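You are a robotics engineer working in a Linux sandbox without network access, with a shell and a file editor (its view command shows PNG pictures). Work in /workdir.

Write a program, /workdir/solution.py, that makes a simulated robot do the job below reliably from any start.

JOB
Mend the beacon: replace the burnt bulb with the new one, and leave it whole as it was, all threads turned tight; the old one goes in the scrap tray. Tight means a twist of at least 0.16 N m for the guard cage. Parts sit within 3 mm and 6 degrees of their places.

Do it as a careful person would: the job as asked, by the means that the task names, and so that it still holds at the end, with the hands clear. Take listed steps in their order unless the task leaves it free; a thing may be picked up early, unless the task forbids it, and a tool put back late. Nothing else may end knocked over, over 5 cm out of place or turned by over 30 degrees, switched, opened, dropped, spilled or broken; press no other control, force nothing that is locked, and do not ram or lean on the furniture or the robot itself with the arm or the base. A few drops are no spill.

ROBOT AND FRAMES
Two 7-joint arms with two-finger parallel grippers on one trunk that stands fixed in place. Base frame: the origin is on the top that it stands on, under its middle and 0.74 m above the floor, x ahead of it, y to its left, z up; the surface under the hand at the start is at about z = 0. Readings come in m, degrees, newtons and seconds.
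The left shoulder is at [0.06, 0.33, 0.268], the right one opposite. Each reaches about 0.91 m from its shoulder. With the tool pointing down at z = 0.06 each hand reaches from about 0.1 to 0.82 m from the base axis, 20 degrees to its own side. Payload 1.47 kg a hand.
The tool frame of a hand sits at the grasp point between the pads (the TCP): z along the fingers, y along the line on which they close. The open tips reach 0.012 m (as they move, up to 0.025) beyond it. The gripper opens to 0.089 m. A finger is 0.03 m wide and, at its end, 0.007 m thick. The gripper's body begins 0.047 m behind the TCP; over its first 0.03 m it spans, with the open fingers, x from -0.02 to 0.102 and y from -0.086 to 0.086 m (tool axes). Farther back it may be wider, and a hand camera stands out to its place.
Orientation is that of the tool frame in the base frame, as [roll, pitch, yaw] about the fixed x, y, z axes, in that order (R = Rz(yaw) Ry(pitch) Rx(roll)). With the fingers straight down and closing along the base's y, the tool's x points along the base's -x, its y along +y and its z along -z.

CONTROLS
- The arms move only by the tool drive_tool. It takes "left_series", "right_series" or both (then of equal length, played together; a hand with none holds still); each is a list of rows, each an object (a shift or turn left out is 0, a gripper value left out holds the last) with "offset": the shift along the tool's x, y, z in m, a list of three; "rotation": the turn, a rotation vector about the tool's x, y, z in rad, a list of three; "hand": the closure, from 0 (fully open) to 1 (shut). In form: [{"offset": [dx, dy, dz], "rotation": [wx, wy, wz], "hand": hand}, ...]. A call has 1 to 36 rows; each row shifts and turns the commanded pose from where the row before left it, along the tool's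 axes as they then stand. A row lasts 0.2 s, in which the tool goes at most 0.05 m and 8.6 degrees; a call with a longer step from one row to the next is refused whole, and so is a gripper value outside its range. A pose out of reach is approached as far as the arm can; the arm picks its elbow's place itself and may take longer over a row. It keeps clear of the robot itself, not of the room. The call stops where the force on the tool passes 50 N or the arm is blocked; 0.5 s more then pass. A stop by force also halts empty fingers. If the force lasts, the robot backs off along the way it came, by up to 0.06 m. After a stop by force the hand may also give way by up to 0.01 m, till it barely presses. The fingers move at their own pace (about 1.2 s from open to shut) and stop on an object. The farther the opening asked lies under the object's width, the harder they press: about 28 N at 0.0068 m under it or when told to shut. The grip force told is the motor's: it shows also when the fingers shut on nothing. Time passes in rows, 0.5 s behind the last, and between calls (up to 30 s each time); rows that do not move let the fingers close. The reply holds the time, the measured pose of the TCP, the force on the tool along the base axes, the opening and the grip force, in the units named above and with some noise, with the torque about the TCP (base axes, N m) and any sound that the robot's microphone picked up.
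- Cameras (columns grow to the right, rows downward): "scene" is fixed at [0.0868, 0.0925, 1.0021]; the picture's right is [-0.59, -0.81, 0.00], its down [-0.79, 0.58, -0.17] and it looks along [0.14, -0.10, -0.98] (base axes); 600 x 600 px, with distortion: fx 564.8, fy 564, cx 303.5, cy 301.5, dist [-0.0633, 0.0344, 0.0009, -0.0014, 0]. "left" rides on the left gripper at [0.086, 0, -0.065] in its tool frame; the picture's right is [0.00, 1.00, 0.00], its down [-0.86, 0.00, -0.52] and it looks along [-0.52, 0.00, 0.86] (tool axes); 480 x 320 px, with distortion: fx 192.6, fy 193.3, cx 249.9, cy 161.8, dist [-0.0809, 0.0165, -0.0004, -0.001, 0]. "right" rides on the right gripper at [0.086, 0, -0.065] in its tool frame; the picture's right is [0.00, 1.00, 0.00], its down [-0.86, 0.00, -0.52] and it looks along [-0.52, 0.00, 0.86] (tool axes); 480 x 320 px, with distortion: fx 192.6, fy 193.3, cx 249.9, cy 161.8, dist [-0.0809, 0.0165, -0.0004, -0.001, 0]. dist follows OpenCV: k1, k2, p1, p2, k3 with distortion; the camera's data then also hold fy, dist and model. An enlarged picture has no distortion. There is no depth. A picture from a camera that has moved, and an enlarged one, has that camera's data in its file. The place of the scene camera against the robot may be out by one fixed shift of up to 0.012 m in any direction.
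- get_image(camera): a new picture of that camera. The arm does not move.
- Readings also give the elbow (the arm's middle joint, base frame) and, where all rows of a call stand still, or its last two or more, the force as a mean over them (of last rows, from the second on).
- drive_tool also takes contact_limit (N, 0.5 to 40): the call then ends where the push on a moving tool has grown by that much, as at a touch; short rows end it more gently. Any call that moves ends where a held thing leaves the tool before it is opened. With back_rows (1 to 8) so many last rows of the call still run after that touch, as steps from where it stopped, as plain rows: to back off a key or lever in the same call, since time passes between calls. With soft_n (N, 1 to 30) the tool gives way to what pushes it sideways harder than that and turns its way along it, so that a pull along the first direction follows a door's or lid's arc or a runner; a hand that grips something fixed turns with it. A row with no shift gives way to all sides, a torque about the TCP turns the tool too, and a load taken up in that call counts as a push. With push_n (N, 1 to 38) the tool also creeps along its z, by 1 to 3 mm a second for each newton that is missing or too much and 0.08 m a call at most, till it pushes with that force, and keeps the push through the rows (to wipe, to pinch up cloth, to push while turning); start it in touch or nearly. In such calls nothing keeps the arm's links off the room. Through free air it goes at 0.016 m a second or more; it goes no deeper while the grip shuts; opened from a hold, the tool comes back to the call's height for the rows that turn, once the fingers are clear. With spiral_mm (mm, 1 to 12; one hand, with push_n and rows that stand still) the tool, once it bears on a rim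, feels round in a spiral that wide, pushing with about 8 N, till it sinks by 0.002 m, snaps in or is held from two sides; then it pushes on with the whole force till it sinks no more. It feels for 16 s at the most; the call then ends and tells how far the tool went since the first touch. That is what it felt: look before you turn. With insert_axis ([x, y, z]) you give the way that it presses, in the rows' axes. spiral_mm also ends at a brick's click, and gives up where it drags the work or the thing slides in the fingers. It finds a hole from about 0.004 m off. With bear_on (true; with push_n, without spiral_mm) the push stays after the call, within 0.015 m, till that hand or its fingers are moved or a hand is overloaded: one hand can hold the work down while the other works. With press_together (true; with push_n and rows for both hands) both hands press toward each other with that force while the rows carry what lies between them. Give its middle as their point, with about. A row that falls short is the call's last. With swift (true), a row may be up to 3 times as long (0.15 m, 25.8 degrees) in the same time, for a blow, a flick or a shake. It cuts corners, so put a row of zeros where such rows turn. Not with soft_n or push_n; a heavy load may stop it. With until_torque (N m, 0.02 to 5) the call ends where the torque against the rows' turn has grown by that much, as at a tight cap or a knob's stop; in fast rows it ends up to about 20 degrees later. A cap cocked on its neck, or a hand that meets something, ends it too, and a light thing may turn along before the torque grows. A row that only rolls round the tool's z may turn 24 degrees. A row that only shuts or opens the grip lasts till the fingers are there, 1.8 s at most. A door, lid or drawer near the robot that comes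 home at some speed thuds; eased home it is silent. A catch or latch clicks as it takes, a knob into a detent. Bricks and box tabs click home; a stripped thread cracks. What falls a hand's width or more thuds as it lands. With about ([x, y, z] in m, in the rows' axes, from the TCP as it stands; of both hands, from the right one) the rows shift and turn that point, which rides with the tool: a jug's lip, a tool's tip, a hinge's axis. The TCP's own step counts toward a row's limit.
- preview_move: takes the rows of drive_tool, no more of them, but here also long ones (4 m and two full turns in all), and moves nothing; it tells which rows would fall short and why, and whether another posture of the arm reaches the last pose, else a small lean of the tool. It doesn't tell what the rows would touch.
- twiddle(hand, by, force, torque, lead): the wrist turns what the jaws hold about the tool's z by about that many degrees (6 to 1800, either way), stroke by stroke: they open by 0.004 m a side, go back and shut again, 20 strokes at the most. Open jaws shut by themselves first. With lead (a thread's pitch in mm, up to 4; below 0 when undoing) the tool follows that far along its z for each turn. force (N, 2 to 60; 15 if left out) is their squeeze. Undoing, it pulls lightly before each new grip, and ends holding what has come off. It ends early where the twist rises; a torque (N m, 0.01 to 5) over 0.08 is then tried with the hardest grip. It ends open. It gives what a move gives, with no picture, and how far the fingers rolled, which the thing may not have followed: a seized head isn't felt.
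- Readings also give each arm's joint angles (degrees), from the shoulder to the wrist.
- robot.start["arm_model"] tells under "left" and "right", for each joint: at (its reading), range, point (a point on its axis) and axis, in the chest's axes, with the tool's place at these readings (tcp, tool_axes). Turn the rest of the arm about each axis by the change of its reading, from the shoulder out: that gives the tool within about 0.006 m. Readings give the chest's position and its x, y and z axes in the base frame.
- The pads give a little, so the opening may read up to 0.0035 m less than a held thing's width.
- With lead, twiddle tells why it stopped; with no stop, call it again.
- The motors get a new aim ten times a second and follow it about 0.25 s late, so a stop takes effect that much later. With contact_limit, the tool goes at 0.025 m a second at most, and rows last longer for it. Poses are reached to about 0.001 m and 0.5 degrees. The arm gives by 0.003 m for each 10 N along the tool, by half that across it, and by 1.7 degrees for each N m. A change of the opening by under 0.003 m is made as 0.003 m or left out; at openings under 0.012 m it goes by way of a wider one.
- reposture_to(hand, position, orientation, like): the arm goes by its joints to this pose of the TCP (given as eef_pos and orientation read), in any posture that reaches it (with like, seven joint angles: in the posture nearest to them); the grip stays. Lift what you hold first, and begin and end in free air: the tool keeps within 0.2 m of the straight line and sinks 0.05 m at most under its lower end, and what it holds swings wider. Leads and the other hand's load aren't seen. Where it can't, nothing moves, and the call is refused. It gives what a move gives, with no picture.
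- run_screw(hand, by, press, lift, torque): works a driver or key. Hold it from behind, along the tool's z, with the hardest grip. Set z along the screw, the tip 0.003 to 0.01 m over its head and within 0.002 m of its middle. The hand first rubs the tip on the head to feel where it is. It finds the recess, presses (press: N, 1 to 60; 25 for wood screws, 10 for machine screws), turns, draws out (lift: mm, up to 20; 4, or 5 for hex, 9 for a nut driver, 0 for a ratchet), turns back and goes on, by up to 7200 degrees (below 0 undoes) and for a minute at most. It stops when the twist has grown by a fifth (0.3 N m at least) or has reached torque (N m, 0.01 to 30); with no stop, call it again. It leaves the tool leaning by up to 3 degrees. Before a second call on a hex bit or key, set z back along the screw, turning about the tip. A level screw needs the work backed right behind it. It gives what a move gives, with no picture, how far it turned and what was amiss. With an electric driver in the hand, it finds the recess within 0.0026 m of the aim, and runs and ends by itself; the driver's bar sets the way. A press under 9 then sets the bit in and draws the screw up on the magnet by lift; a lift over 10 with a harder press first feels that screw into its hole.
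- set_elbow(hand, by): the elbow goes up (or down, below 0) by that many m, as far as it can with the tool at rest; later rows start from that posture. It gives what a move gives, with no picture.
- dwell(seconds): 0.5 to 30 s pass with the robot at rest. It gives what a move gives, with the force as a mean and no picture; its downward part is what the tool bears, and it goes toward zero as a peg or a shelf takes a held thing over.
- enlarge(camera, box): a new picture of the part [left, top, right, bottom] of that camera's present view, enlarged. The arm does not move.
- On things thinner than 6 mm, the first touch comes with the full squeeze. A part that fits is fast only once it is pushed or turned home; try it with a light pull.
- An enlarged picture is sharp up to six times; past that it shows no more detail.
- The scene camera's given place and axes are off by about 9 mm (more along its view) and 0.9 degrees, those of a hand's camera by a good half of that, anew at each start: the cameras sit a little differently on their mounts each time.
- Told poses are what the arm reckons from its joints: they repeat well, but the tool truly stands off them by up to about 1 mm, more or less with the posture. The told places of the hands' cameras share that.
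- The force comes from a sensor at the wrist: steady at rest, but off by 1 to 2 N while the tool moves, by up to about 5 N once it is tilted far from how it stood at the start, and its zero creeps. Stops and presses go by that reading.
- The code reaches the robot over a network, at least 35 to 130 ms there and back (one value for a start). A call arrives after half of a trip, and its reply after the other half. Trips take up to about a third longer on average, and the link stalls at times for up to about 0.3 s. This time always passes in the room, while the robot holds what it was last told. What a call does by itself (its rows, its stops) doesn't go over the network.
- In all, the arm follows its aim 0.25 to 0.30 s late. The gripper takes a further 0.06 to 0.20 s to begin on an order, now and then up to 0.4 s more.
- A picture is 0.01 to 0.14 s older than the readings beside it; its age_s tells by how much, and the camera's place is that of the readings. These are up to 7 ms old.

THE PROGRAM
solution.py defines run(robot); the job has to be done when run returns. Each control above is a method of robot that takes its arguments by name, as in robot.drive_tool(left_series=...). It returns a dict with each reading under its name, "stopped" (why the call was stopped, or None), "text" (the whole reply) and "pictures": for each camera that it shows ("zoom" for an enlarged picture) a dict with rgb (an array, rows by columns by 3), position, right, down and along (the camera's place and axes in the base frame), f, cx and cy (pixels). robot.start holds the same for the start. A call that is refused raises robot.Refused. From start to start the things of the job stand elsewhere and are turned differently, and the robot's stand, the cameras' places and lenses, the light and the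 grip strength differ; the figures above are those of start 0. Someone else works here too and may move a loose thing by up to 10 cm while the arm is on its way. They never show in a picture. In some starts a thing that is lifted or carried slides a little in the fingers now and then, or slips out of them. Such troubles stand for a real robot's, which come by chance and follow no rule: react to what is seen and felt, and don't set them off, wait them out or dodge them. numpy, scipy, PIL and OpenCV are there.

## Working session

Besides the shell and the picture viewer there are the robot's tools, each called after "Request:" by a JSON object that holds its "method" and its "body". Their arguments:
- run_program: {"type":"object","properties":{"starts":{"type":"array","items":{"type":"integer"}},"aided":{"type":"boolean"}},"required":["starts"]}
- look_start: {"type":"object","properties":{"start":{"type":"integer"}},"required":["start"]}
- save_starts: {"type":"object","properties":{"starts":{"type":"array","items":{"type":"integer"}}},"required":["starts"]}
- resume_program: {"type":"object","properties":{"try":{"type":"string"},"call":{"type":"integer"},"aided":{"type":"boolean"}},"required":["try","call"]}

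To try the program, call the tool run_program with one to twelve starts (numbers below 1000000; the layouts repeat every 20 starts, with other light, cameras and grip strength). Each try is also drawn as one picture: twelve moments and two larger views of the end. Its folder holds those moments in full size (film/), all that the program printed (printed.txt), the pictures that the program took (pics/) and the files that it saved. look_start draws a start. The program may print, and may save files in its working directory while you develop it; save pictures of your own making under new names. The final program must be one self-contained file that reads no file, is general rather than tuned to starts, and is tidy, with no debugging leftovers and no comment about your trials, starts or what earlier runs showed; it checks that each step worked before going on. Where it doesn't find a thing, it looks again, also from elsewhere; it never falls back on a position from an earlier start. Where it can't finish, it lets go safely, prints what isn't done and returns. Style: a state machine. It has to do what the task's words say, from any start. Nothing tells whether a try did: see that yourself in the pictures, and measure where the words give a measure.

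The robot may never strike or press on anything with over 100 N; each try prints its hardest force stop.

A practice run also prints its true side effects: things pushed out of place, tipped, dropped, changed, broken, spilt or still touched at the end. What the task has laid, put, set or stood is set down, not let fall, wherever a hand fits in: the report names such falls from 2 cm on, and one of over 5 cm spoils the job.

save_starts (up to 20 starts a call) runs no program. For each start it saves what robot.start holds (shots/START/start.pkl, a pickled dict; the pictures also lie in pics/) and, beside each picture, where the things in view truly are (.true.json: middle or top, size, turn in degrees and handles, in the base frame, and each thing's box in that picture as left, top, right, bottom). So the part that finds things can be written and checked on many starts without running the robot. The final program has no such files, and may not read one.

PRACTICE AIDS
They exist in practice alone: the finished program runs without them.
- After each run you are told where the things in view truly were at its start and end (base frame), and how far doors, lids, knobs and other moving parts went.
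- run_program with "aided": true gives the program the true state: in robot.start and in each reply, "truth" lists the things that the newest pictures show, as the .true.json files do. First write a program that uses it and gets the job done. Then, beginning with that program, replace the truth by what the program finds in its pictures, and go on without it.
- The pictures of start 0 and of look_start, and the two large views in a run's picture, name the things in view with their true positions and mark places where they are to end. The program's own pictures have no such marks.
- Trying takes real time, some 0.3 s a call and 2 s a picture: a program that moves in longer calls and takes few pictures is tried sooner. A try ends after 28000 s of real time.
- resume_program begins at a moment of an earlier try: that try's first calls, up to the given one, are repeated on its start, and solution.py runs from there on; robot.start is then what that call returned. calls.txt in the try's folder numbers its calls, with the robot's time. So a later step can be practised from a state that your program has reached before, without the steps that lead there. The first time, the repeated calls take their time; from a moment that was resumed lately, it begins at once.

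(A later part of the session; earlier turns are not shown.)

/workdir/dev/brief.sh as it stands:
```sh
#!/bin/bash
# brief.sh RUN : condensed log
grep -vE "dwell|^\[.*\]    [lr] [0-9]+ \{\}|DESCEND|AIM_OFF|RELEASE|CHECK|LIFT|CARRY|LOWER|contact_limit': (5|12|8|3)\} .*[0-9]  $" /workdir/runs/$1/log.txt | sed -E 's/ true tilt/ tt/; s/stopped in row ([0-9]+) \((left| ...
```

```bash
cd /workdir; dev/brief.sh 038_start102 200 | awk '/DROP/{f=1} f' | head -150
```

```text
[121  225.9] DROP holding collar (323.0 158.1 164.0) tilt 25.5 yaw -87 ERR (33.0 59.1 20.0) tt 0 yaw -90.0
[125  230.8] UPSET holding collar TABLE left elbow (-112.1 131.1 407.8) the part has left the fingers
[125  230.8] RECOVER holding collar TABLE left elbow (-112.1 131.1 407.8)
[127  234.2] SEARCH holding collar TABLE left elbow (-108.2 137.0 418.9)
[130  237.5]   candidates #26 0.4s holding collar [0] 0.89 (424.7 282.2 13.0) tilt 0.4 yaw -0 ERR (-1.3 0.2 0.0) tt 0 yaw 36.0
[131  237.5]   confirm #27 0.2s holding collar 0.77 (425.6 281.8 13.2) tilt 0.3 yaw -0 ERR (-0.4 -0.2 0.2) tt 0 yaw 36.0
[131  237.5] APPROACH burnt bulb TRAY left elbow (-0.9 105.0 452.8)
[136  242.9]   confirm #28 0.8s burnt bulb 0.74 (289.4 100.6 87.0) tilt 0.3 yaw -91 ERR (-0.6 0.6 -0.0) tt 0 yaw -90.0
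[142  252.2]   in_hand #29 0.5s burnt bulb 0.80 hold (0.4 -0.1 46.3) swing 1.6 | (288.8 101.4 117.4) tilt 1.8 yaw -91 ERR (-1.2 1.4 0.4) tt 0 yaw -90.0
[145  257.5] DROP burnt bulb (304.6 24.2 151.8) tilt 25.0 yaw -104 ERR (14.6 -75.8 34.8) tt 0 yaw -90.0
[149  262.4] UPSET burnt bulb TRAY left elbow (-42.1 87.0 406.2) the part has left the fingers
[149  262.4] RECOVER burnt bulb TRAY left elbow (-42.1 87.0 406.2)
[151  265.8] SEARCH burnt bulb TRAY left elbow (-36.0 95.0 423.1)
[154  268.4]   candidates #30 3.3s burnt bulb [0] 0.32 (365.7 -7.1 29.0) tilt 2.0 yaw 23 ERR (10.7 17.9 14.0) tt 99 yaw -9.0 | 0.27 (356.8 -26.8 29.0) tilt 3.5 yaw 36 ERR (1.8 -1.8 14.0) true tilt 99 
[155  268.4]   confirm #31 0.4s burnt bulb 0.37 (359.7 -24.0 29.0) tilt 4.0 yaw 77 ERR (4.7 1.0 14.0) tt 99 yaw -9.0
[156  268.4]   confirm #32 0.6s burnt bulb 0.28 (335.7 -19.8 29.0) tilt 4.2 yaw 88 ERR (-19.3 5.2 14.0) tt 99 yaw -9.0
[157  268.4]   confirm #33 0.6s burnt bulb 0.26 (335.7 -19.9 28.9) tilt 4.1 yaw 28 ERR (-19.3 5.1 13.9) tt 99 yaw -9.0
[157  268.4]   candidates #33 8.9s burnt bulb [97, 180] 0.40 (359.0 -20.5 29.0) tilt 178.5 yaw 128 ERR (4.0 4.5 14.0) tt 99 yaw -9.0 | 0.35 (328.3 -18.7 16.0) tilt 97.1 yaw 2 ERR (-26.7 6.3 1.0) true 
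[158  268.4]   confirm #34 0.5s burnt bulb 0.28 (359.2 -21.7 29.0) tilt 178.4 yaw 131 ERR (4.2 3.3 14.0) tt 99 yaw -9.0
[159  268.4]   confirm #35 0.5s burnt bulb 0.27 (329.4 -19.1 16.0) tilt 97.0 yaw 4 ERR (-25.6 5.9 1.0) tt 99 yaw -9.0
[160  268.4]   confirm #36 0.5s burnt bulb 0.22 (350.4 -25.2 16.0) tilt 97.1 yaw -85 ERR (-4.6 -0.2 1.0) tt 99 yaw -9.0
[166  293.6]   pinpoint #38 23.0s burnt bulb 0.65 (353.8 -25.4 15.0) tilt 98.4 yaw 175 ERR (-1.2 -0.4 -0.0) tt 99 yaw -9.0
[169  322.4]   find_flat #39 0.7s scrap tray 0.93 (298.8 -132.0 0.0) tilt 0.0 yaw 89 ERR (-0.2 0.0) tt 0 yaw -91.0
[169  322.4] APPROACH burnt bulb TRAY left elbow (53.9 278.0 561.0)
[170  322.4] MAKE_ROOM burnt bulb TRAY left elbow (53.9 278.0 561.0)
[170  322.4] SHOVE burnt bulb TRAY left elbow (53.9 278.0 561.0)
[174  335.5]    l 15 {'cl': 4} p=(289.2 -26.3 43.7) F=[-0.2, 0.1, -0.3] Tz=-0.01 w=0.0 j7=-100.7 e=0.53  
[175  341.9]    l 29 {'cl': 6} p=(373.5 -26.7 44.4) F=[-2.5, 0.4, 0.4] Tz=-0.01 w=0.0 j7=-107.3 e=0.51  
[177  345.4] SEARCH burnt bulb TRAY left elbow (179.9 303.1 539.1)
[182  349.8]   confirm #41 0.5s burnt bulb 0.71 (415.6 -30.9 15.0) tilt 97.5 yaw 178 ERR (-0.4 0.1 0.0) tt 99 yaw -3.0
[188  359.4]   pinpoint #43 17.4s burnt bulb 0.60 (415.4 -31.1 15.6) tilt 98.2 yaw 175 ERR (-0.6 -0.1 0.6) tt 99 yaw -3.0
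[191  381.8]   find_flat #44 0.7s scrap tray 0.91 (298.6 -132.1 0.0) tilt 0.0 yaw 89 ERR (-0.4 -0.1) tt 0 yaw -91.0
[191  381.8] APPROACH burnt bulb TRAY left elbow (185.9 293.0 534.9)
[193  384.5] MAKE_ROOM burnt bulb TRAY left elbow (185.9 293.0 534.9)
[193  384.5] SHOVE burnt bulb TRAY left elbow (185.9 293.0 534.9)
[194  386.2] CHANGE_ARM burnt bulb TRAY left elbow (185.9 293.0 534.9)
[197  399.2]    l 0 {'hand': 'left', 'position': [0.42, 0.58, 0.36], 'orientation': [-180.0, 0.0, -126.12777991953071], 'like': [57.1, -43.2, -20.5, 119.2, -14.1, 101.8, -141.2]} p=(419.9 579.6 359.9)
[200  406.0] CALIBRATE burnt bulb TRAY right elbow (116.0 -276.9 555.9)
[212  422.9]   calibrate #49 1.2s 4 views 0.75 mount (-6.3 -2.1 -10.2) [-0.39 -0.71  0.22] beacon (289.7 99.8 -0.0) tilt 0.0 yaw -90
[212  422.9] APPROACH burnt bulb TRAY right elbow (102.9 -255.8 553.1)
[214  426.1] MAKE_ROOM burnt bulb TRAY right elbow (102.9 -255.8 553.1)
[214  426.1] SHOVE burnt bulb TRAY right elbow (102.9 -255.8 553.1)
[215  428.0] CHANGE_ARM burnt bulb TRAY right elbow (102.9 -255.8 553.1)
[219  443.3]    r 0 {'hand': 'right', 'position': [0.42, -0.58, 0.36], 'orientation': [180.0, 0.0, 108.29796366973729], 'like': [41.6, -12.1, -4.0, 97.8, -0.8, 94.4, -142.3]} p=(419.6 -580.2 359.7) F=
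[219  443.3] APPROACH burnt bulb TRAY left elbow (46.0 380.0 560.9)
[221  444.9] MAKE_ROOM burnt bulb TRAY left elbow (46.0 380.0 560.9)
[221  444.9] SHOVE burnt bulb TRAY left elbow (46.0 380.0 560.9)
[222  446.9] CHANGE_ARM burnt bulb TRAY left elbow (46.0 380.0 560.9)
[225  453.4]    l 0 {'hand': 'left', 'position': [0.42, 0.58, 0.36], 'orientation': [-180.0, 0.0, -126.12777991953071], 'like': [57.1, -43.2, -20.5, 119.2, -14.1, 101.8, -141.2]} p=(420.3 579.6 359.2)
[225  453.4] APPROACH burnt bulb TRAY right elbow (53.0 -364.9 564.2)
[227  455.0] MAKE_ROOM burnt bulb TRAY right elbow (53.0 -364.9 564.2)
[227  455.0] SHOVE burnt bulb TRAY right elbow (53.0 -364.9 564.2)
[228  456.8] CHANGE_ARM burnt bulb TRAY right elbow (53.0 -364.9 564.2)
[231  463.7]    r 0 {'hand': 'right', 'position': [0.42, -0.58, 0.36], 'orientation': [180.0, 0.0, 108.29796366973729], 'like': [41.6, -12.1, -4.0, 97.8, -0.8, 94.4, -142.3]} p=(420.0 -579.6 359.7) F=
[231  463.7] APPROACH burnt bulb TRAY left elbow (47.0 378.1 562.0)
[233  465.3] MAKE_ROOM burnt bulb TRAY left elbow (45.9 377.9 562.0)
[233  465.3] SHOVE burnt bulb TRAY left elbow (45.9 377.9 562.0)
[234  467.1] CHANGE_ARM burnt bulb TRAY left elbow (45.9 377.9 562.0)
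[237  473.6]    l 0 {'hand': 'left', 'position': [0.42, 0.58, 0.36], 'orientation': [-180.0, 0.0, -126.12777991953071], 'like': [57.1, -43.2, -20.5, 119.2, -14.1, 101.8, -141.2]} p=(420.1 580.1 360.5)
[237  473.6] APPROACH burnt bulb TRAY right elbow (55.1 -363.2 564.0)
[239  475.2] MAKE_ROOM burnt bulb TRAY right elbow (55.1 -363.2 564.0)
[239  475.2] SHOVE burnt bulb TRAY right elbow (55.1 -363.2 564.0)
[240  477.2] CHANGE_ARM burnt bulb TRAY right elbow (55.1 -363.2 564.0)
[243  484.4]    r 0 {'hand': 'right', 'position': [0.42, -0.58, 0.36], 'orientation': [180.0, 0.0, 108.29796366973729], 'like': [41.6, -12.1, -4.0, 97.8, -0.8, 94.4, -142.3]} p=(420.1 -580.0 359.8) F=
[243  484.4] APPROACH burnt bulb TRAY left elbow (44.9 380.0 560.9)
[245  486.0] MAKE_ROOM burnt bulb TRAY left elbow (45.9 380.0 560.9)
[245  486.0] SHOVE burnt bulb TRAY left elbow (45.9 380.0 560.9)
[246  488.0] CHANGE_ARM burnt bulb TRAY left elbow (45.9 380.0 560.9)
[249  494.0]    l 0 {'hand': 'left', 'position': [0.42, 0.58, 0.36], 'orientation': [-180.0, 0.0, -126.12777991953071], 'like': [57.1, -43.2, -20.5, 119.2, -14.1, 101.8, -141.2]} p=(419.8 579.7 359.9)
[249  494.0] APPROACH burnt bulb TRAY right elbow (56.2 -362.0 564.1)
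[251  495.6] MAKE_ROOM burnt bulb TRAY right elbow (56.2 -362.0 564.1)
[251  495.6] SHOVE burnt bulb TRAY right elbow (56.2 -362.0 564.1)
[252  497.4] CHANGE_ARM burnt bulb TRAY right elbow (56.2 -362.0 564.1)
[255  504.1]    r 0 {'hand': 'right', 'position': [0.42, -0.58, 0.36], 'orientation': [180.0, 0.0, 108.29796366973729], 'like': [41.6, -12.1, -4.0, 97.8, -0.8, 94.4, -142.3]} p=(420.3 -579.6 360.0) F=
[255  504.1] APPROACH burnt bulb TRAY left elbow (45.8 379.2 560.9)
[257  505.7] MAKE_ROOM burnt bulb TRAY left elbow (45.8 379.2 560.9)
[257  505.7] SHOVE burnt bulb TRAY left elbow (45.8 379.2 560.9)
[258  507.5] CHANGE_ARM burnt bulb TRAY left elbow (45.8 379.2 560.9)
[261  513.3]    l 0 {'hand': 'left', 'position': [0.42, 0.58, 0.36], 'orientation': [-180.0, 0.0, -126.12777991953071], 'like': [57.1, -43.2, -20.5, 119.2, -14.1, 101.8, -141.2]} p=(420.0 580.2 360.1)
[261  513.3] APPROACH burnt bulb TRAY right elbow (56.1 -361.9 564.0)
[263  514.7] MAKE_ROOM burnt bulb TRAY right elbow (56.1 -361.9 564.0)
[263  514.7] SHOVE burnt bulb TRAY right elbow (56.1 -361.9 564.0)
[264  516.6] CHANGE_ARM burnt bulb TRAY right elbow (56.1 -361.9 564.0)
[267  523.2]    r 0 {'hand': 'right', 'position': [0.42, -0.58, 0.36], 'orientation': [180.0, 0.0, 108.29796366973729], 'like': [41.6, -12.1, -4.0, 97.8, -0.8, 94.4, -142.3]} p=(419.8 -579.7 360.2) F=
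[267  523.2] APPROACH burnt bulb TRAY left elbow (44.9 380.0 561.1)
[269  524.8] MAKE_ROOM burnt bulb TRAY left elbow (44.9 380.0 561.1)
[269  524.8] SHOVE burnt bulb TRAY left elbow (44.9 380.0 561.1)
[270  526.5] CHANGE_ARM burnt bulb TRAY left elbow (44.9 380.0 561.1)
[270  526.5] GIVE_UP burnt bulb TRAY left elbow (44.9 380.0 561.1) neither hand can reach the burnt bulb
[270  526.5] RETIRE burnt bulb TABLE left elbow (44.9 380.0 561.1)
[272  530.6] REPORT burnt bulb TABLE left elbow (49.1 373.1 562.1)
[272  530.6] END moves 16 upsets 2 handovers 11 twist None trouble neither hand can reach the burnt bulb cpu 128
```

```bash
cd /workdir; dev/brief.sh 038_start103 190 | awk '/DROP/{f=1} f' | head -130
```

```text
[103  196.8] DROP dome (361.2 -99.1 166.7) tilt 0.2 yaw -95 ERR (71.2 -49.1 -2.3) tt 0 yaw -90.0
[107  201.3] UPSET dome TABLE left elbow (158.0 237.0 532.8) the part has left the fingers
[107  201.3] RECOVER dome TABLE left elbow (158.0 237.0 532.8)
[109  204.8] SEARCH dome TABLE left elbow (147.9 245.1 538.9)
[112  212.1]   candidates #23 0.6s dome [0] 0.69 (463.3 -106.6 37.4) tilt 1.2 yaw -0 ERR (4.3 -1.6 0.4) tt 180 yaw -104.0 | 0.63 (462.6 -106.3 37.5) tilt 2.0 yaw 0 ERR (3.6 -1.3 0.5) true ti
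[113  212.1]   confirm #24 0.2s dome 0.63 (462.1 -102.7 37.4) tilt 2.1 yaw 0 ERR (3.1 2.3 0.4) tt 180 yaw -104.0
[114  212.1]   confirm #25 0.2s dome 0.66 (462.8 -104.1 37.7) tilt 3.2 yaw 2 ERR (3.8 0.9 0.7) tt 180 yaw -104.0
[115  212.1]   confirm #26 0.1s dome 0.33 (335.2 -230.2 37.5) tilt 1.9 yaw -0 ERR (-123.8 -125.2 0.5) tt 180 yaw -104.0
[115  212.1] APPROACH holding collar TABLE left elbow (211.9 272.0 517.9)
[119  218.5]   confirm #27 0.2s holding collar 0.85 (289.6 -49.5 75.5) tilt 0.0 yaw -90 ERR (-0.4 0.5 0.5) tt 0 yaw -90.0
[125  229.4]   in_hand #28 0.2s holding collar 0.88 hold (-0.8 0.5 36.4) swing 0.3 | (289.6 -48.9 143.8) tilt 0.0 yaw -90 ERR (-0.4 0.1 -0.2) tt 0 yaw -89.0
[128  234.1]   in_hand #29 0.2s holding collar 0.89 hold (-0.9 0.5 36.5) swing 0.3 | (421.0 99.7 123.0) tilt 0.2 yaw -80 ERR (-0.0 0.7 -0.0) tt 0 yaw -80.0
[132  248.9]    l 24 {'cl': 3} p=(419.1 99.5 36.5) F=[-0.3, 0.1, 0.2] Tz=0.02 w=0.0399 j7=-107.2 e=0.54 STOP18  
[135  252.5]   confirm #30 0.2s holding collar 0.86 (419.9 100.6 13.3) tilt 0.3 yaw -80 ERR (-0.1 0.6 0.3) tt 0 yaw -80.0
[135  252.5] APPROACH burnt bulb TRAY left elbow (115.9 301.9 558.9)
[140  257.8]   confirm #31 0.7s burnt bulb 0.70 (289.4 -49.3 87.1) tilt 0.1 yaw -90 ERR (-0.6 0.7 0.1) tt 0 yaw -90.0
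[146  267.2]   in_hand #32 0.4s burnt bulb 0.63 hold (-0.5 0.3 46.6) swing 0.2 | (289.1 -49.5 117.5) tilt 0.2 yaw -92 ERR (0.1 0.5 -0.5) tt 0 yaw -90.0
[149  272.0]   in_hand #33 0.2s burnt bulb 0.63 hold (-0.4 0.3 46.5) swing 0.3 | (298.9 -279.7 139.5) tilt 0.2 yaw -92 ERR (-0.1 0.3 -0.5) tt 0 yaw -90.0
[150  272.0]   find_flat #34 1.0s scrap tray 0.92 (298.9 -280.6 0.0) tilt 0.0 yaw 90 ERR (-1.1 -0.6) tt 0 yaw -90.0
[155  289.1]    l 24 {'cl': 3} p=(299.7 -279.8 50.3) F=[-0.2, -0.2, 0.3] Tz=0.02 w=0.0217 j7=-35.6 e=0.41 STOP18  
[158  292.8]   confirm #35 0.3s burnt bulb 0.74 (299.9 -279.6 33.3) tilt 0.2 yaw -31 ERR (-1.1 0.4 0.3) tt 0 yaw -90.0
[158  292.8] APPROACH new bulb SOCKET left elbow (211.8 134.9 432.9)
[161  297.1]   confirm #36 0.8s new bulb 0.80 (404.0 -31.7 29.5) tilt 0.2 yaw -3 ERR (-1.0 0.3 0.5) tt 0 yaw 116.0
[165  303.1]   between_jaws #37 0.2s new bulb 0.70 (403.8 -32.2 29.3) tilt 0.4 yaw -4 ERR (-1.2 -0.2 0.3) tt 0 yaw 116.0
[168  307.0]   in_hand #38 0.7s new bulb 0.73 hold (0.2 0.0 46.9) swing 0.5 | (403.8 -31.6 59.1) tilt 0.1 yaw -5 ERR (-0.2 -0.6 0.1) tt 0 yaw 116.0
[171  312.2]   in_hand #39 0.4s new bulb 0.76 hold (0.2 0.0 46.9) swing 0.5 | (289.2 -48.6 138.7) tilt 0.8 yaw -30 ERR (-0.8 0.4 -0.3) tt 1 yaw 92.0
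[171  312.2]   sight_beacon #39 0.1s (289.5 -49.7 0.0) tilt 0.0 yaw -90
[174  322.2]    l 25 {'cl': 3} p=(290.2 -49.9 105.1) F=[0.2, -0.2, 0.1] Tz=0.02 w=0.0217 j7=-109.2 e=0.55 STOP18  
[177  326.0]   confirm #40 0.6s new bulb 0.78 (290.0 -49.2 87.2) tilt 0.1 yaw -89 ERR (0.0 0.8 0.2) tt 0 yaw 91.0
[177  326.0] APPROACH holding collar SOCKET left elbow (67.0 283.1 561.9)
[181  331.4]   confirm #41 0.2s holding collar 0.80 (419.8 100.4 13.2) tilt 0.3 yaw -80 ERR (-0.2 0.4 0.2) tt 0 yaw -80.0
[185  336.9]   between_jaws #42 0.1s holding collar 0.88 (419.7 100.3 13.3) tilt 0.2 yaw -80 ERR (-0.3 0.3 0.3) tt 0 yaw -80.0
[188  341.1]   in_hand #43 0.2s holding collar 0.87 hold (0.2 0.5 35.7) swing 0.1 | (418.9 101.1 43.4) tilt 0.1 yaw -80 ERR (-0.1 0.1 0.4) tt 0 yaw -80.0
[191  346.2]   in_hand #44 0.2s holding collar 0.86 hold (0.2 0.5 35.6) swing 0.1 | (289.5 -49.8 159.1) tilt 0.3 yaw -90 ERR (-0.5 0.2 0.1) tt 0 yaw -90.0
[191  346.2]   sight_beacon #44 0.1s (289.6 -49.6 0.0) tilt 0.0 yaw -90
[194  358.6]    l 25 {'cl': 3} p=(290.0 -50.2 97.9) F=[0.1, 0.1, 0.4] Tz=0.01 w=0.0403 j7=-67.0 e=0.55 STOP19  
[197  362.2]   confirm #45 0.2s holding collar 0.73 (289.7 -49.9 75.5) tilt 0.1 yaw -90 ERR (-0.3 0.1 0.5) tt 0 yaw -90.0
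[197  362.2] APPROACH dome SOCKET left elbow (75.0 282.8 562.1)
[201  367.1]   confirm #46 0.2s dome 0.53 (464.8 -100.4 37.8) tilt 1.3 yaw 2 ERR (5.8 4.6 0.8) tt 180 yaw -104.0
[205  372.6]   between_jaws #47 0.0s dome 0.56 (463.8 -101.7 37.1) tilt 0.7 yaw 2 ERR (4.8 3.3 0.1) tt 180 yaw -104.0
[208  376.9]   in_hand #48 0.4s dome 0.67 hold (5.6 0.4 41.9) swing 1.2 | (460.6 -103.3 78.5) tilt 0.7 yaw 2 ERR (0.6 0.7 11.5) tt 179 yaw -104.0
[211  382.0]   in_hand #49 0.7s dome 0.56 hold (5.5 0.4 42.1) swing 1.2 | (290.6 -50.8 183.9) tilt 1.3 yaw -30 ERR (1.6 -0.8 10.9) tt 179 yaw -136.0
[211  382.0]   sight_beacon #49 0.1s (289.4 -49.8 0.0) tilt 0.0 yaw -90
[213  387.0]    l 29 {'cl': 3} p=(294.2 -50.5 168.9) F=[0.7, 0.3, 0.3] Tz=0.02 w=0.0509 j7=-110.9 e=0.55 STOP10  
[214  404.2]    l 3 {'push_n': 4, 'spiral_mm': 4} p=(292.9 -50.6 168.8) F=[1.1, 0.0, 3.0] Tz=0.01 w=0.0509 j7=-110.2 e=0.55  ['the left tool went since the first touch: [-0.0014, 0.0002, 0.0
[219  410.0]    l 23 {'cl': 3} p=(294.6 -49.7 168.9) F=[0.0, 0.3, 0.5] Tz=0.02 w=0.0509 j7=-110.4 e=0.56 STOP3 o 
[220  427.2]    l 3 {'push_n': 4, 'spiral_mm': 4} p=(293.6 -50.0 168.7) F=[0.4, -0.5, 3.1] Tz=0.02 w=0.0509 j7=-109.9 e=0.55  ['the left tool went since the first touch: [-0.0011, 0.0, 0.0]'
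[224  432.0]    l 23 {'cl': 3} p=(295.0 -50.3 168.9) F=[0.1, 0.2, 0.4] Tz=0.01 w=0.0509 j7=-110.0 e=0.55 STOP3 o 
[225  449.2]    l 3 {'push_n': 4, 'spiral_mm': 4} p=(293.5 -50.1 168.8) F=[0.8, -1.3, 2.7] Tz=0.03 w=0.0509 j7=-109.6 e=0.55  ['the left tool went since the first touch: [-0.0015, 0.0004, 0.
[227  451.5] BACK_OUT dome SOCKET left elbow (144.0 320.9 554.0)
[232  459.3] DROP dome (402.9 -92.6 171.2) tilt 30.0 yaw -33 ERR (113.9 -42.6 -1.8) tt 179 yaw -136.0
[236  463.8] UPSET dome TABLE left elbow (299.2 263.3 431.8) the part has left the fingers
[236  463.8] RECOVER dome TABLE left elbow (299.2 263.3 431.8)
[238  467.5] SEARCH holding collar TABLE left elbow (290.0 257.0 441.9)
[241  470.1]   candidates #50 0.7s holding collar [0] 0.79 (289.7 -50.1 83.6) tilt 0.0 yaw -0 ERR (-0.3 -0.1 8.6) tt 0 yaw -90.0 | 0.65 (292.1 -47.0 93.7) tilt 19.6 yaw -125 ERR (2.1 3.0 18.
[242  470.1]   confirm #51 0.1s holding collar 0.83 (289.8 -49.9 85.7) tilt 0.0 yaw -0 ERR (-0.2 0.1 10.7) tt 0 yaw -90.0
[243  470.1]   confirm #52 0.2s holding collar 0.45 (289.2 -50.1 75.5) tilt 0.1 yaw -90 ERR (-0.8 -0.1 0.5) tt 0 yaw -90.0
[249  479.4]   pinpoint #54 1.0s holding collar 0.73 (289.4 -49.9 75.9) tilt 1.1 yaw -0 ERR (-0.6 0.1 0.9) tt 0 yaw -90.0
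[249  479.4] SEARCH dome TABLE left elbow (104.1 311.1 561.8)
[252  484.2]   candidates #55 0.7s dome [0] 0.60 (408.9 -110.4 37.6) tilt 0.0 yaw -0 ERR (10.9 -8.4 0.6) tt 151 yaw -137.0 | 0.40 (278.9 -242.1 37.5) tilt 0.7 yaw 0 ERR (-119.1 -140.1 0.5) t
[253  484.2]   confirm #56 0.2s dome 0.68 (407.8 -108.0 37.6) tilt 0.1 yaw -0 ERR (9.8 -6.0 0.6) tt 151 yaw -137.0
[254  484.2]   confirm #57 0.1s dome 0.25 (267.4 -260.4 37.5) tilt 0.2 yaw -0 ERR (-130.6 -158.4 0.5) tt 151 yaw -137.0
[255  484.2]   confirm #58 0.2s dome 0.23 (334.2 -230.5 37.5) tilt 0.2 yaw -0 ERR (-63.8 -128.5 0.5) tt 151 yaw -137.0
[255  484.2] APPROACH dome SOCKET left elbow (95.1 230.9 546.1)
[258  489.9]   confirm #59 0.2s dome 0.30 (409.3 -99.0 37.4) tilt 0.4 yaw 0 ERR (11.3 3.0 0.4) tt 151 yaw -137.0
[258  489.9] SEARCH dome SOCKET left elbow (68.0 123.0 481.0)
[262  493.7]   confirm #61 0.2s dome 0.66 (407.8 -107.7 37.7) tilt 0.0 yaw -0 ERR (9.8 -5.7 0.7) tt 151 yaw -137.0
[262  493.7] APPROACH dome SOCKET left elbow (102.1 210.1 537.0)
[265  497.7]   confirm #62 0.2s dome 0.35 (409.4 -98.7 37.4) tilt 0.8 yaw -0 ERR (11.4 3.3 0.4) tt 151 yaw -137.0
[265  497.7] SEARCH dome SOCKET left elbow (69.1 123.2 482.1)
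[269  501.4]   confirm #64 0.2s dome 0.67 (407.8 -107.8 37.7) tilt 0.0 yaw -0 ERR (9.8 -5.8 0.7) tt 151 yaw -137.0
[269  501.4] APPROACH dome SOCKET left elbow (101.9 211.9 538.0)
[272  505.3]   confirm #65 0.1s dome 0.38 (409.2 -99.2 37.5) tilt 0.4 yaw -0 ERR (11.2 2.8 0.5) tt 151 yaw -137.0
[272  505.3] SEARCH dome SOCKET left elbow (61.2 116.0 475.1)
[276  508.8]   confirm #67 0.2s dome 0.66 (407.8 -107.8 37.7) tilt 0.0 yaw -0 ERR (9.8 -5.8 0.7) tt 151 yaw -137.0
[276  508.8] APPROACH dome SOCKET left elbow (101.9 208.9 537.0)
[280  513.8]   confirm #68 0.2s dome 0.32 (409.4 -98.7 37.4) tilt 0.6 yaw -0 ERR (11.4 3.3 0.4) tt 151 yaw -137.0
[280  513.8] SEARCH dome SOCKET left elbow (69.1 123.2 482.0)
[284  517.4]   confirm #70 0.2s dome 0.64 (407.7 -107.7 37.7) tilt 0.0 yaw -0 ERR (9.7 -5.7 0.7) tt 151 yaw -137.0
[284  517.4] APPROACH dome SOCKET left elbow (102.1 212.0 537.8)
[287  521.4]   confirm #71 0.2s dome 0.33 (409.6 -99.1 37.5) tilt 0.5 yaw -0 ERR (11.6 2.9 0.5) tt 151 yaw -137.0
[287  521.4] SEARCH dome SOCKET left elbow (69.0 123.0 482.0)
[291  525.1]   confirm #73 0.1s dome 0.68 (407.7 -107.8 37.7) tilt 0.0 yaw -0 ERR (9.7 -5.8 0.7) tt 151 yaw -137.0
[291  525.1] APPROACH dome SOCKET left elbow (103.1 211.1 538.0)
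[294  528.8]   confirm #74 0.2s dome 0.28 (409.3 -105.6 37.8) tilt 0.2 yaw -0 ERR (11.3 -3.6 0.8) tt 151 yaw -137.0
[294  528.8] SEARCH dome SOCKET left elbow (69.9 123.0 482.0)
[298  532.6]   confirm #76 0.1s dome 0.62 (407.9 -107.9 37.7) tilt 0.0 yaw -0 ERR (9.9 -5.9 0.7) tt 151 yaw -137.0
[304  540.9]   pinpoint #78 10.6s dome 0.73 (402.1 -104.8 48.0) tilt 28.1 yaw 136 ERR (4.1 -2.8 11.0) tt 151 yaw -137.0
[304  540.9] APPROACH dome SOCKET left elbow (33.2 90.0 441.8)
[308  555.4]   confirm #79 0.2s dome 0.68 (402.1 -104.8 48.3) tilt 28.9 yaw 140 ERR (4.1 -2.8 11.3) tt 151 yaw -137.0
[309  555.4]    preview: left hand would fall short: row 3 (row 3: the arm is stretched; short by 0.004 m and 3.0 degrees; another posture of the arm reaches the last pose)
[310  555.4]    preview: left hand would fall short: row 4 (row 4: the arm is stretched; short by 0.003 m and 5.0 degrees; another posture of the arm reaches the last pose)
[311  555.4]    preview: left hand would fall short: row 4 (row 4: joint 3 at its end (1 is at the shoulder); short by 0.002 m and 3.0 degrees; another posture of the arm reaches the la
[312  555.4]    preview: left hand would fall short: row 6 (row 6: joint 3 at its end (1 is at the shoulder); short by 0.002 m and 3.0 degrees; another posture of the arm reaches the la
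[313  555.4]    preview: left hand would fall short: row 5, 7 (row 5: joint 3 at its end (1 is at the shoulder); short by 0.003 m and 6.0 degrees; another posture of the arm reaches the
[314  555.4]    preview: left hand would fall short: row 7 (row 7: joint 3 at its end (1 is at the shoulder); short by 0.003 m and 3.0 degrees; another posture of the arm reaches the la
[315  555.4]    preview: left hand would fall short: row 6, 10 (row 6: joint 3 at its end (1 is at the shoulder); short by 0.003 m and 6.0 degrees; another posture of the arm reaches th
[316  555.4]    preview: left hand would fall short: row 8 (row 8: joint 3 at its end (1 is at the shoulder); short by 0.002 m and 3.0 degrees; another posture of the arm reaches the la
[317  555.4]    preview: left hand would fall short: row 7, 12 (row 7: joint 3 at its end (1 is at the shoulder); short by 0.003 m and 4.0 degrees; another posture of the arm reaches th
[318  555.4]    preview: left hand would fall short: row 10 (row 10: joint 3 at its end (1 is at the shoulder); short by 0.003 m and 7.0 degrees; another posture of the arm reaches the 
[319  555.4]    preview: left hand would fall short: row 10 (row 10: joint 3 at its end (1 is at the shoulder); short by 0.002 m and 4.0 degrees; another posture of the arm reaches the 
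[320  555.4]    preview: left hand would fall short: row 11, 20 (row 11: joint 3 at its end (1 is at the shoulder); short by 0.002 m and 4.0 degrees; another posture of the arm reaches 
[320  555.4] MAKE_ROOM dome SOCKET left elbow (230.0 95.0 334.9)
[320  555.4] CHANGE_ARM dome SOCKET left elbow (230.0 95.0 334.9)
[324  570.5]    l 0 {'hand': 'left', 'position': [0.42, 0.58, 0.36], 'orientation': [179.99999999999997, 0.0, -103.27936127137939], 'like': [36.1, -6.8, 5.5, 111.2, 0.7, 75.7, -138.6]} p=(41
[328  577.4] CALIBRATE dome SOCKET right elbow (108.0 -320.0 562.0)
[340  593.3]   calibrate #84 1.1s 4 views 0.81 mount (-2.4 -2.0 -0.5) [-0.19 -0.01 -0.08] beacon (289.9 -49.3 0.0) tilt 0.0 yaw -90
[340  593.3] APPROACH dome SOCKET right elbow (47.9 -368.1 563.1)
[344  598.9]   confirm #85 0.1s dome 0.71 (403.0 -105.6 48.5) tilt 30.4 yaw 138 ERR (5.0 -3.6 11.5) tt 151 yaw -137.0
[348  604.6]   between_jaws #86 0.0s dome 0.55 (403.1 -106.1 48.6) tilt 30.2 yaw 138 ERR (5.1 -4.1 11.6) tt 151 yaw -137.0
[351  608.1]   in_hand #87 0.6s dome 0.55 hold (0.1 0.2 53.1) swing 0.2 | (402.1 -105.8 77.6) tilt 30.3 yaw 138 ERR (6.1 -3.8 10.6) tt 151 yaw -136.0
[354  615.5]   in_hand #88 0.6s dome 0.60 hold (-34.0 0.5 62.4) swing 36.2 | (282.4 -59.2 167.5) tilt 36.2 yaw -84 ERR (-6.6 -10.2 -3.5) tt 179 yaw -7.0
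[357  622.9]   in_hand #89 0.4s dome 0.67 hold (-29.2 0.6 66.4) swing 33.7 | (442.4 -96.2 147.4) tilt 2.6 yaw -90 ERR (-1.6 -2.2 -10.6) tt 143 yaw -11.0
[369  649.4] BACK_OUT dome TABLE right elbow (187.0 -427.9 519.0)
[373  661.9]   in_hand #90 0.3s dome 0.69 hold (-29.3 0.6 66.4) swing 33.7 | (440.8 -19.1 148.3) tilt 0.2 yaw -90 ERR (-1.2 -3.1 -10.7) tt 145 yaw -11.0
[385  687.9] BACK_OUT dome TABLE right elbow (205.8 -345.9 527.2)
[389  699.7]   in_hand #91 0.1s dome 0.69 hold (-29.3 0.7 66.4) swing 33.7 | (439.9 40.9 147.7) tilt 0.0 yaw -90 ERR (-2.1 -3.1 -10.3) tt 145 yaw -11.0
[402  726.9] BACK_OUT dome TABLE right elbow (86.1 -174.2 520.2)
[406  738.8]   in_hand #92 0.3s dome 0.63 hold (-29.3 0.4 66.3) swing 33.7 | (420.0 119.8 146.2) tilt 0.3 yaw -90 ERR (-2.0 -3.2 -10.8) tt 145 yaw -10.0
[418  765.2] BACK_OUT dome TABLE right elbow (91.0 -154.1 506.0)
[422  777.5]   in_hand #93 0.1s dome 0.65 hold (-29.2 0.6 66.3) swing 33.7 | (400.2 180.3 147.0) tilt 0.1 yaw -120 ERR (-2.8 -1.7 -11.0) tt 145 yaw -40.0
[435  805.1] BACK_OUT dome TABLE right elbow (18.9 -105.1 458.0)
[439  819.3]   in_hand #94 0.1s dome 0.70 hold (-29.2 0.6 66.3) swing 33.8 | (440.4 -200.1 146.8) tilt 0.1 yaw -120 ERR (-3.6 -2.1 -10.2) tt 145 yaw -41.0
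[452  846.3] BACK_OUT dome TABLE right elbow (82.1 -263.0 557.1)
[456  859.0]   in_hand #95 0.1s dome 0.64 hold (-29.2 0.3 66.3) swing 33.7 | (460.7 -279.2 147.2) tilt 0.4 yaw -121 ERR (-3.3 -1.2 -10.8) tt 145 yaw -41.0
[468  885.3] BACK_OUT dome TABLE right elbow (104.0 -315.0 561.9)
[474  900.5]   in_hand #96 0.2s dome 0.54 hold (-8.8 -0.6 67.6) swing 11.2 | (463.3 -398.5 154.9) tilt 22.8 yaw -119 ERR (-0.7 0.5 -3.1) tt 145 yaw -40.0
[477  903.6]   in_hand #97 0.4s dome 0.60 hold (-28.8 -0.6 64.7) swing 35.3 | (456.0 -402.8 143.6) tilt 24.4 yaw -120 ERR (-6.0 -2.8 -6.4) tt 168 yaw -37.0
[480  910.3]   in_hand #98 0.2s dome 0.49 hold (-28.9 -0.6 64.9) swing 35.3 | (460.7 -401.5 147.3) tilt 1.0 yaw -122 ERR (-3.3 -1.5 -8.7) tt 144 yaw -41.0
[491  935.3] BACK_OUT dome TABLE right elbow (109.0 -341.8 561.1)
```

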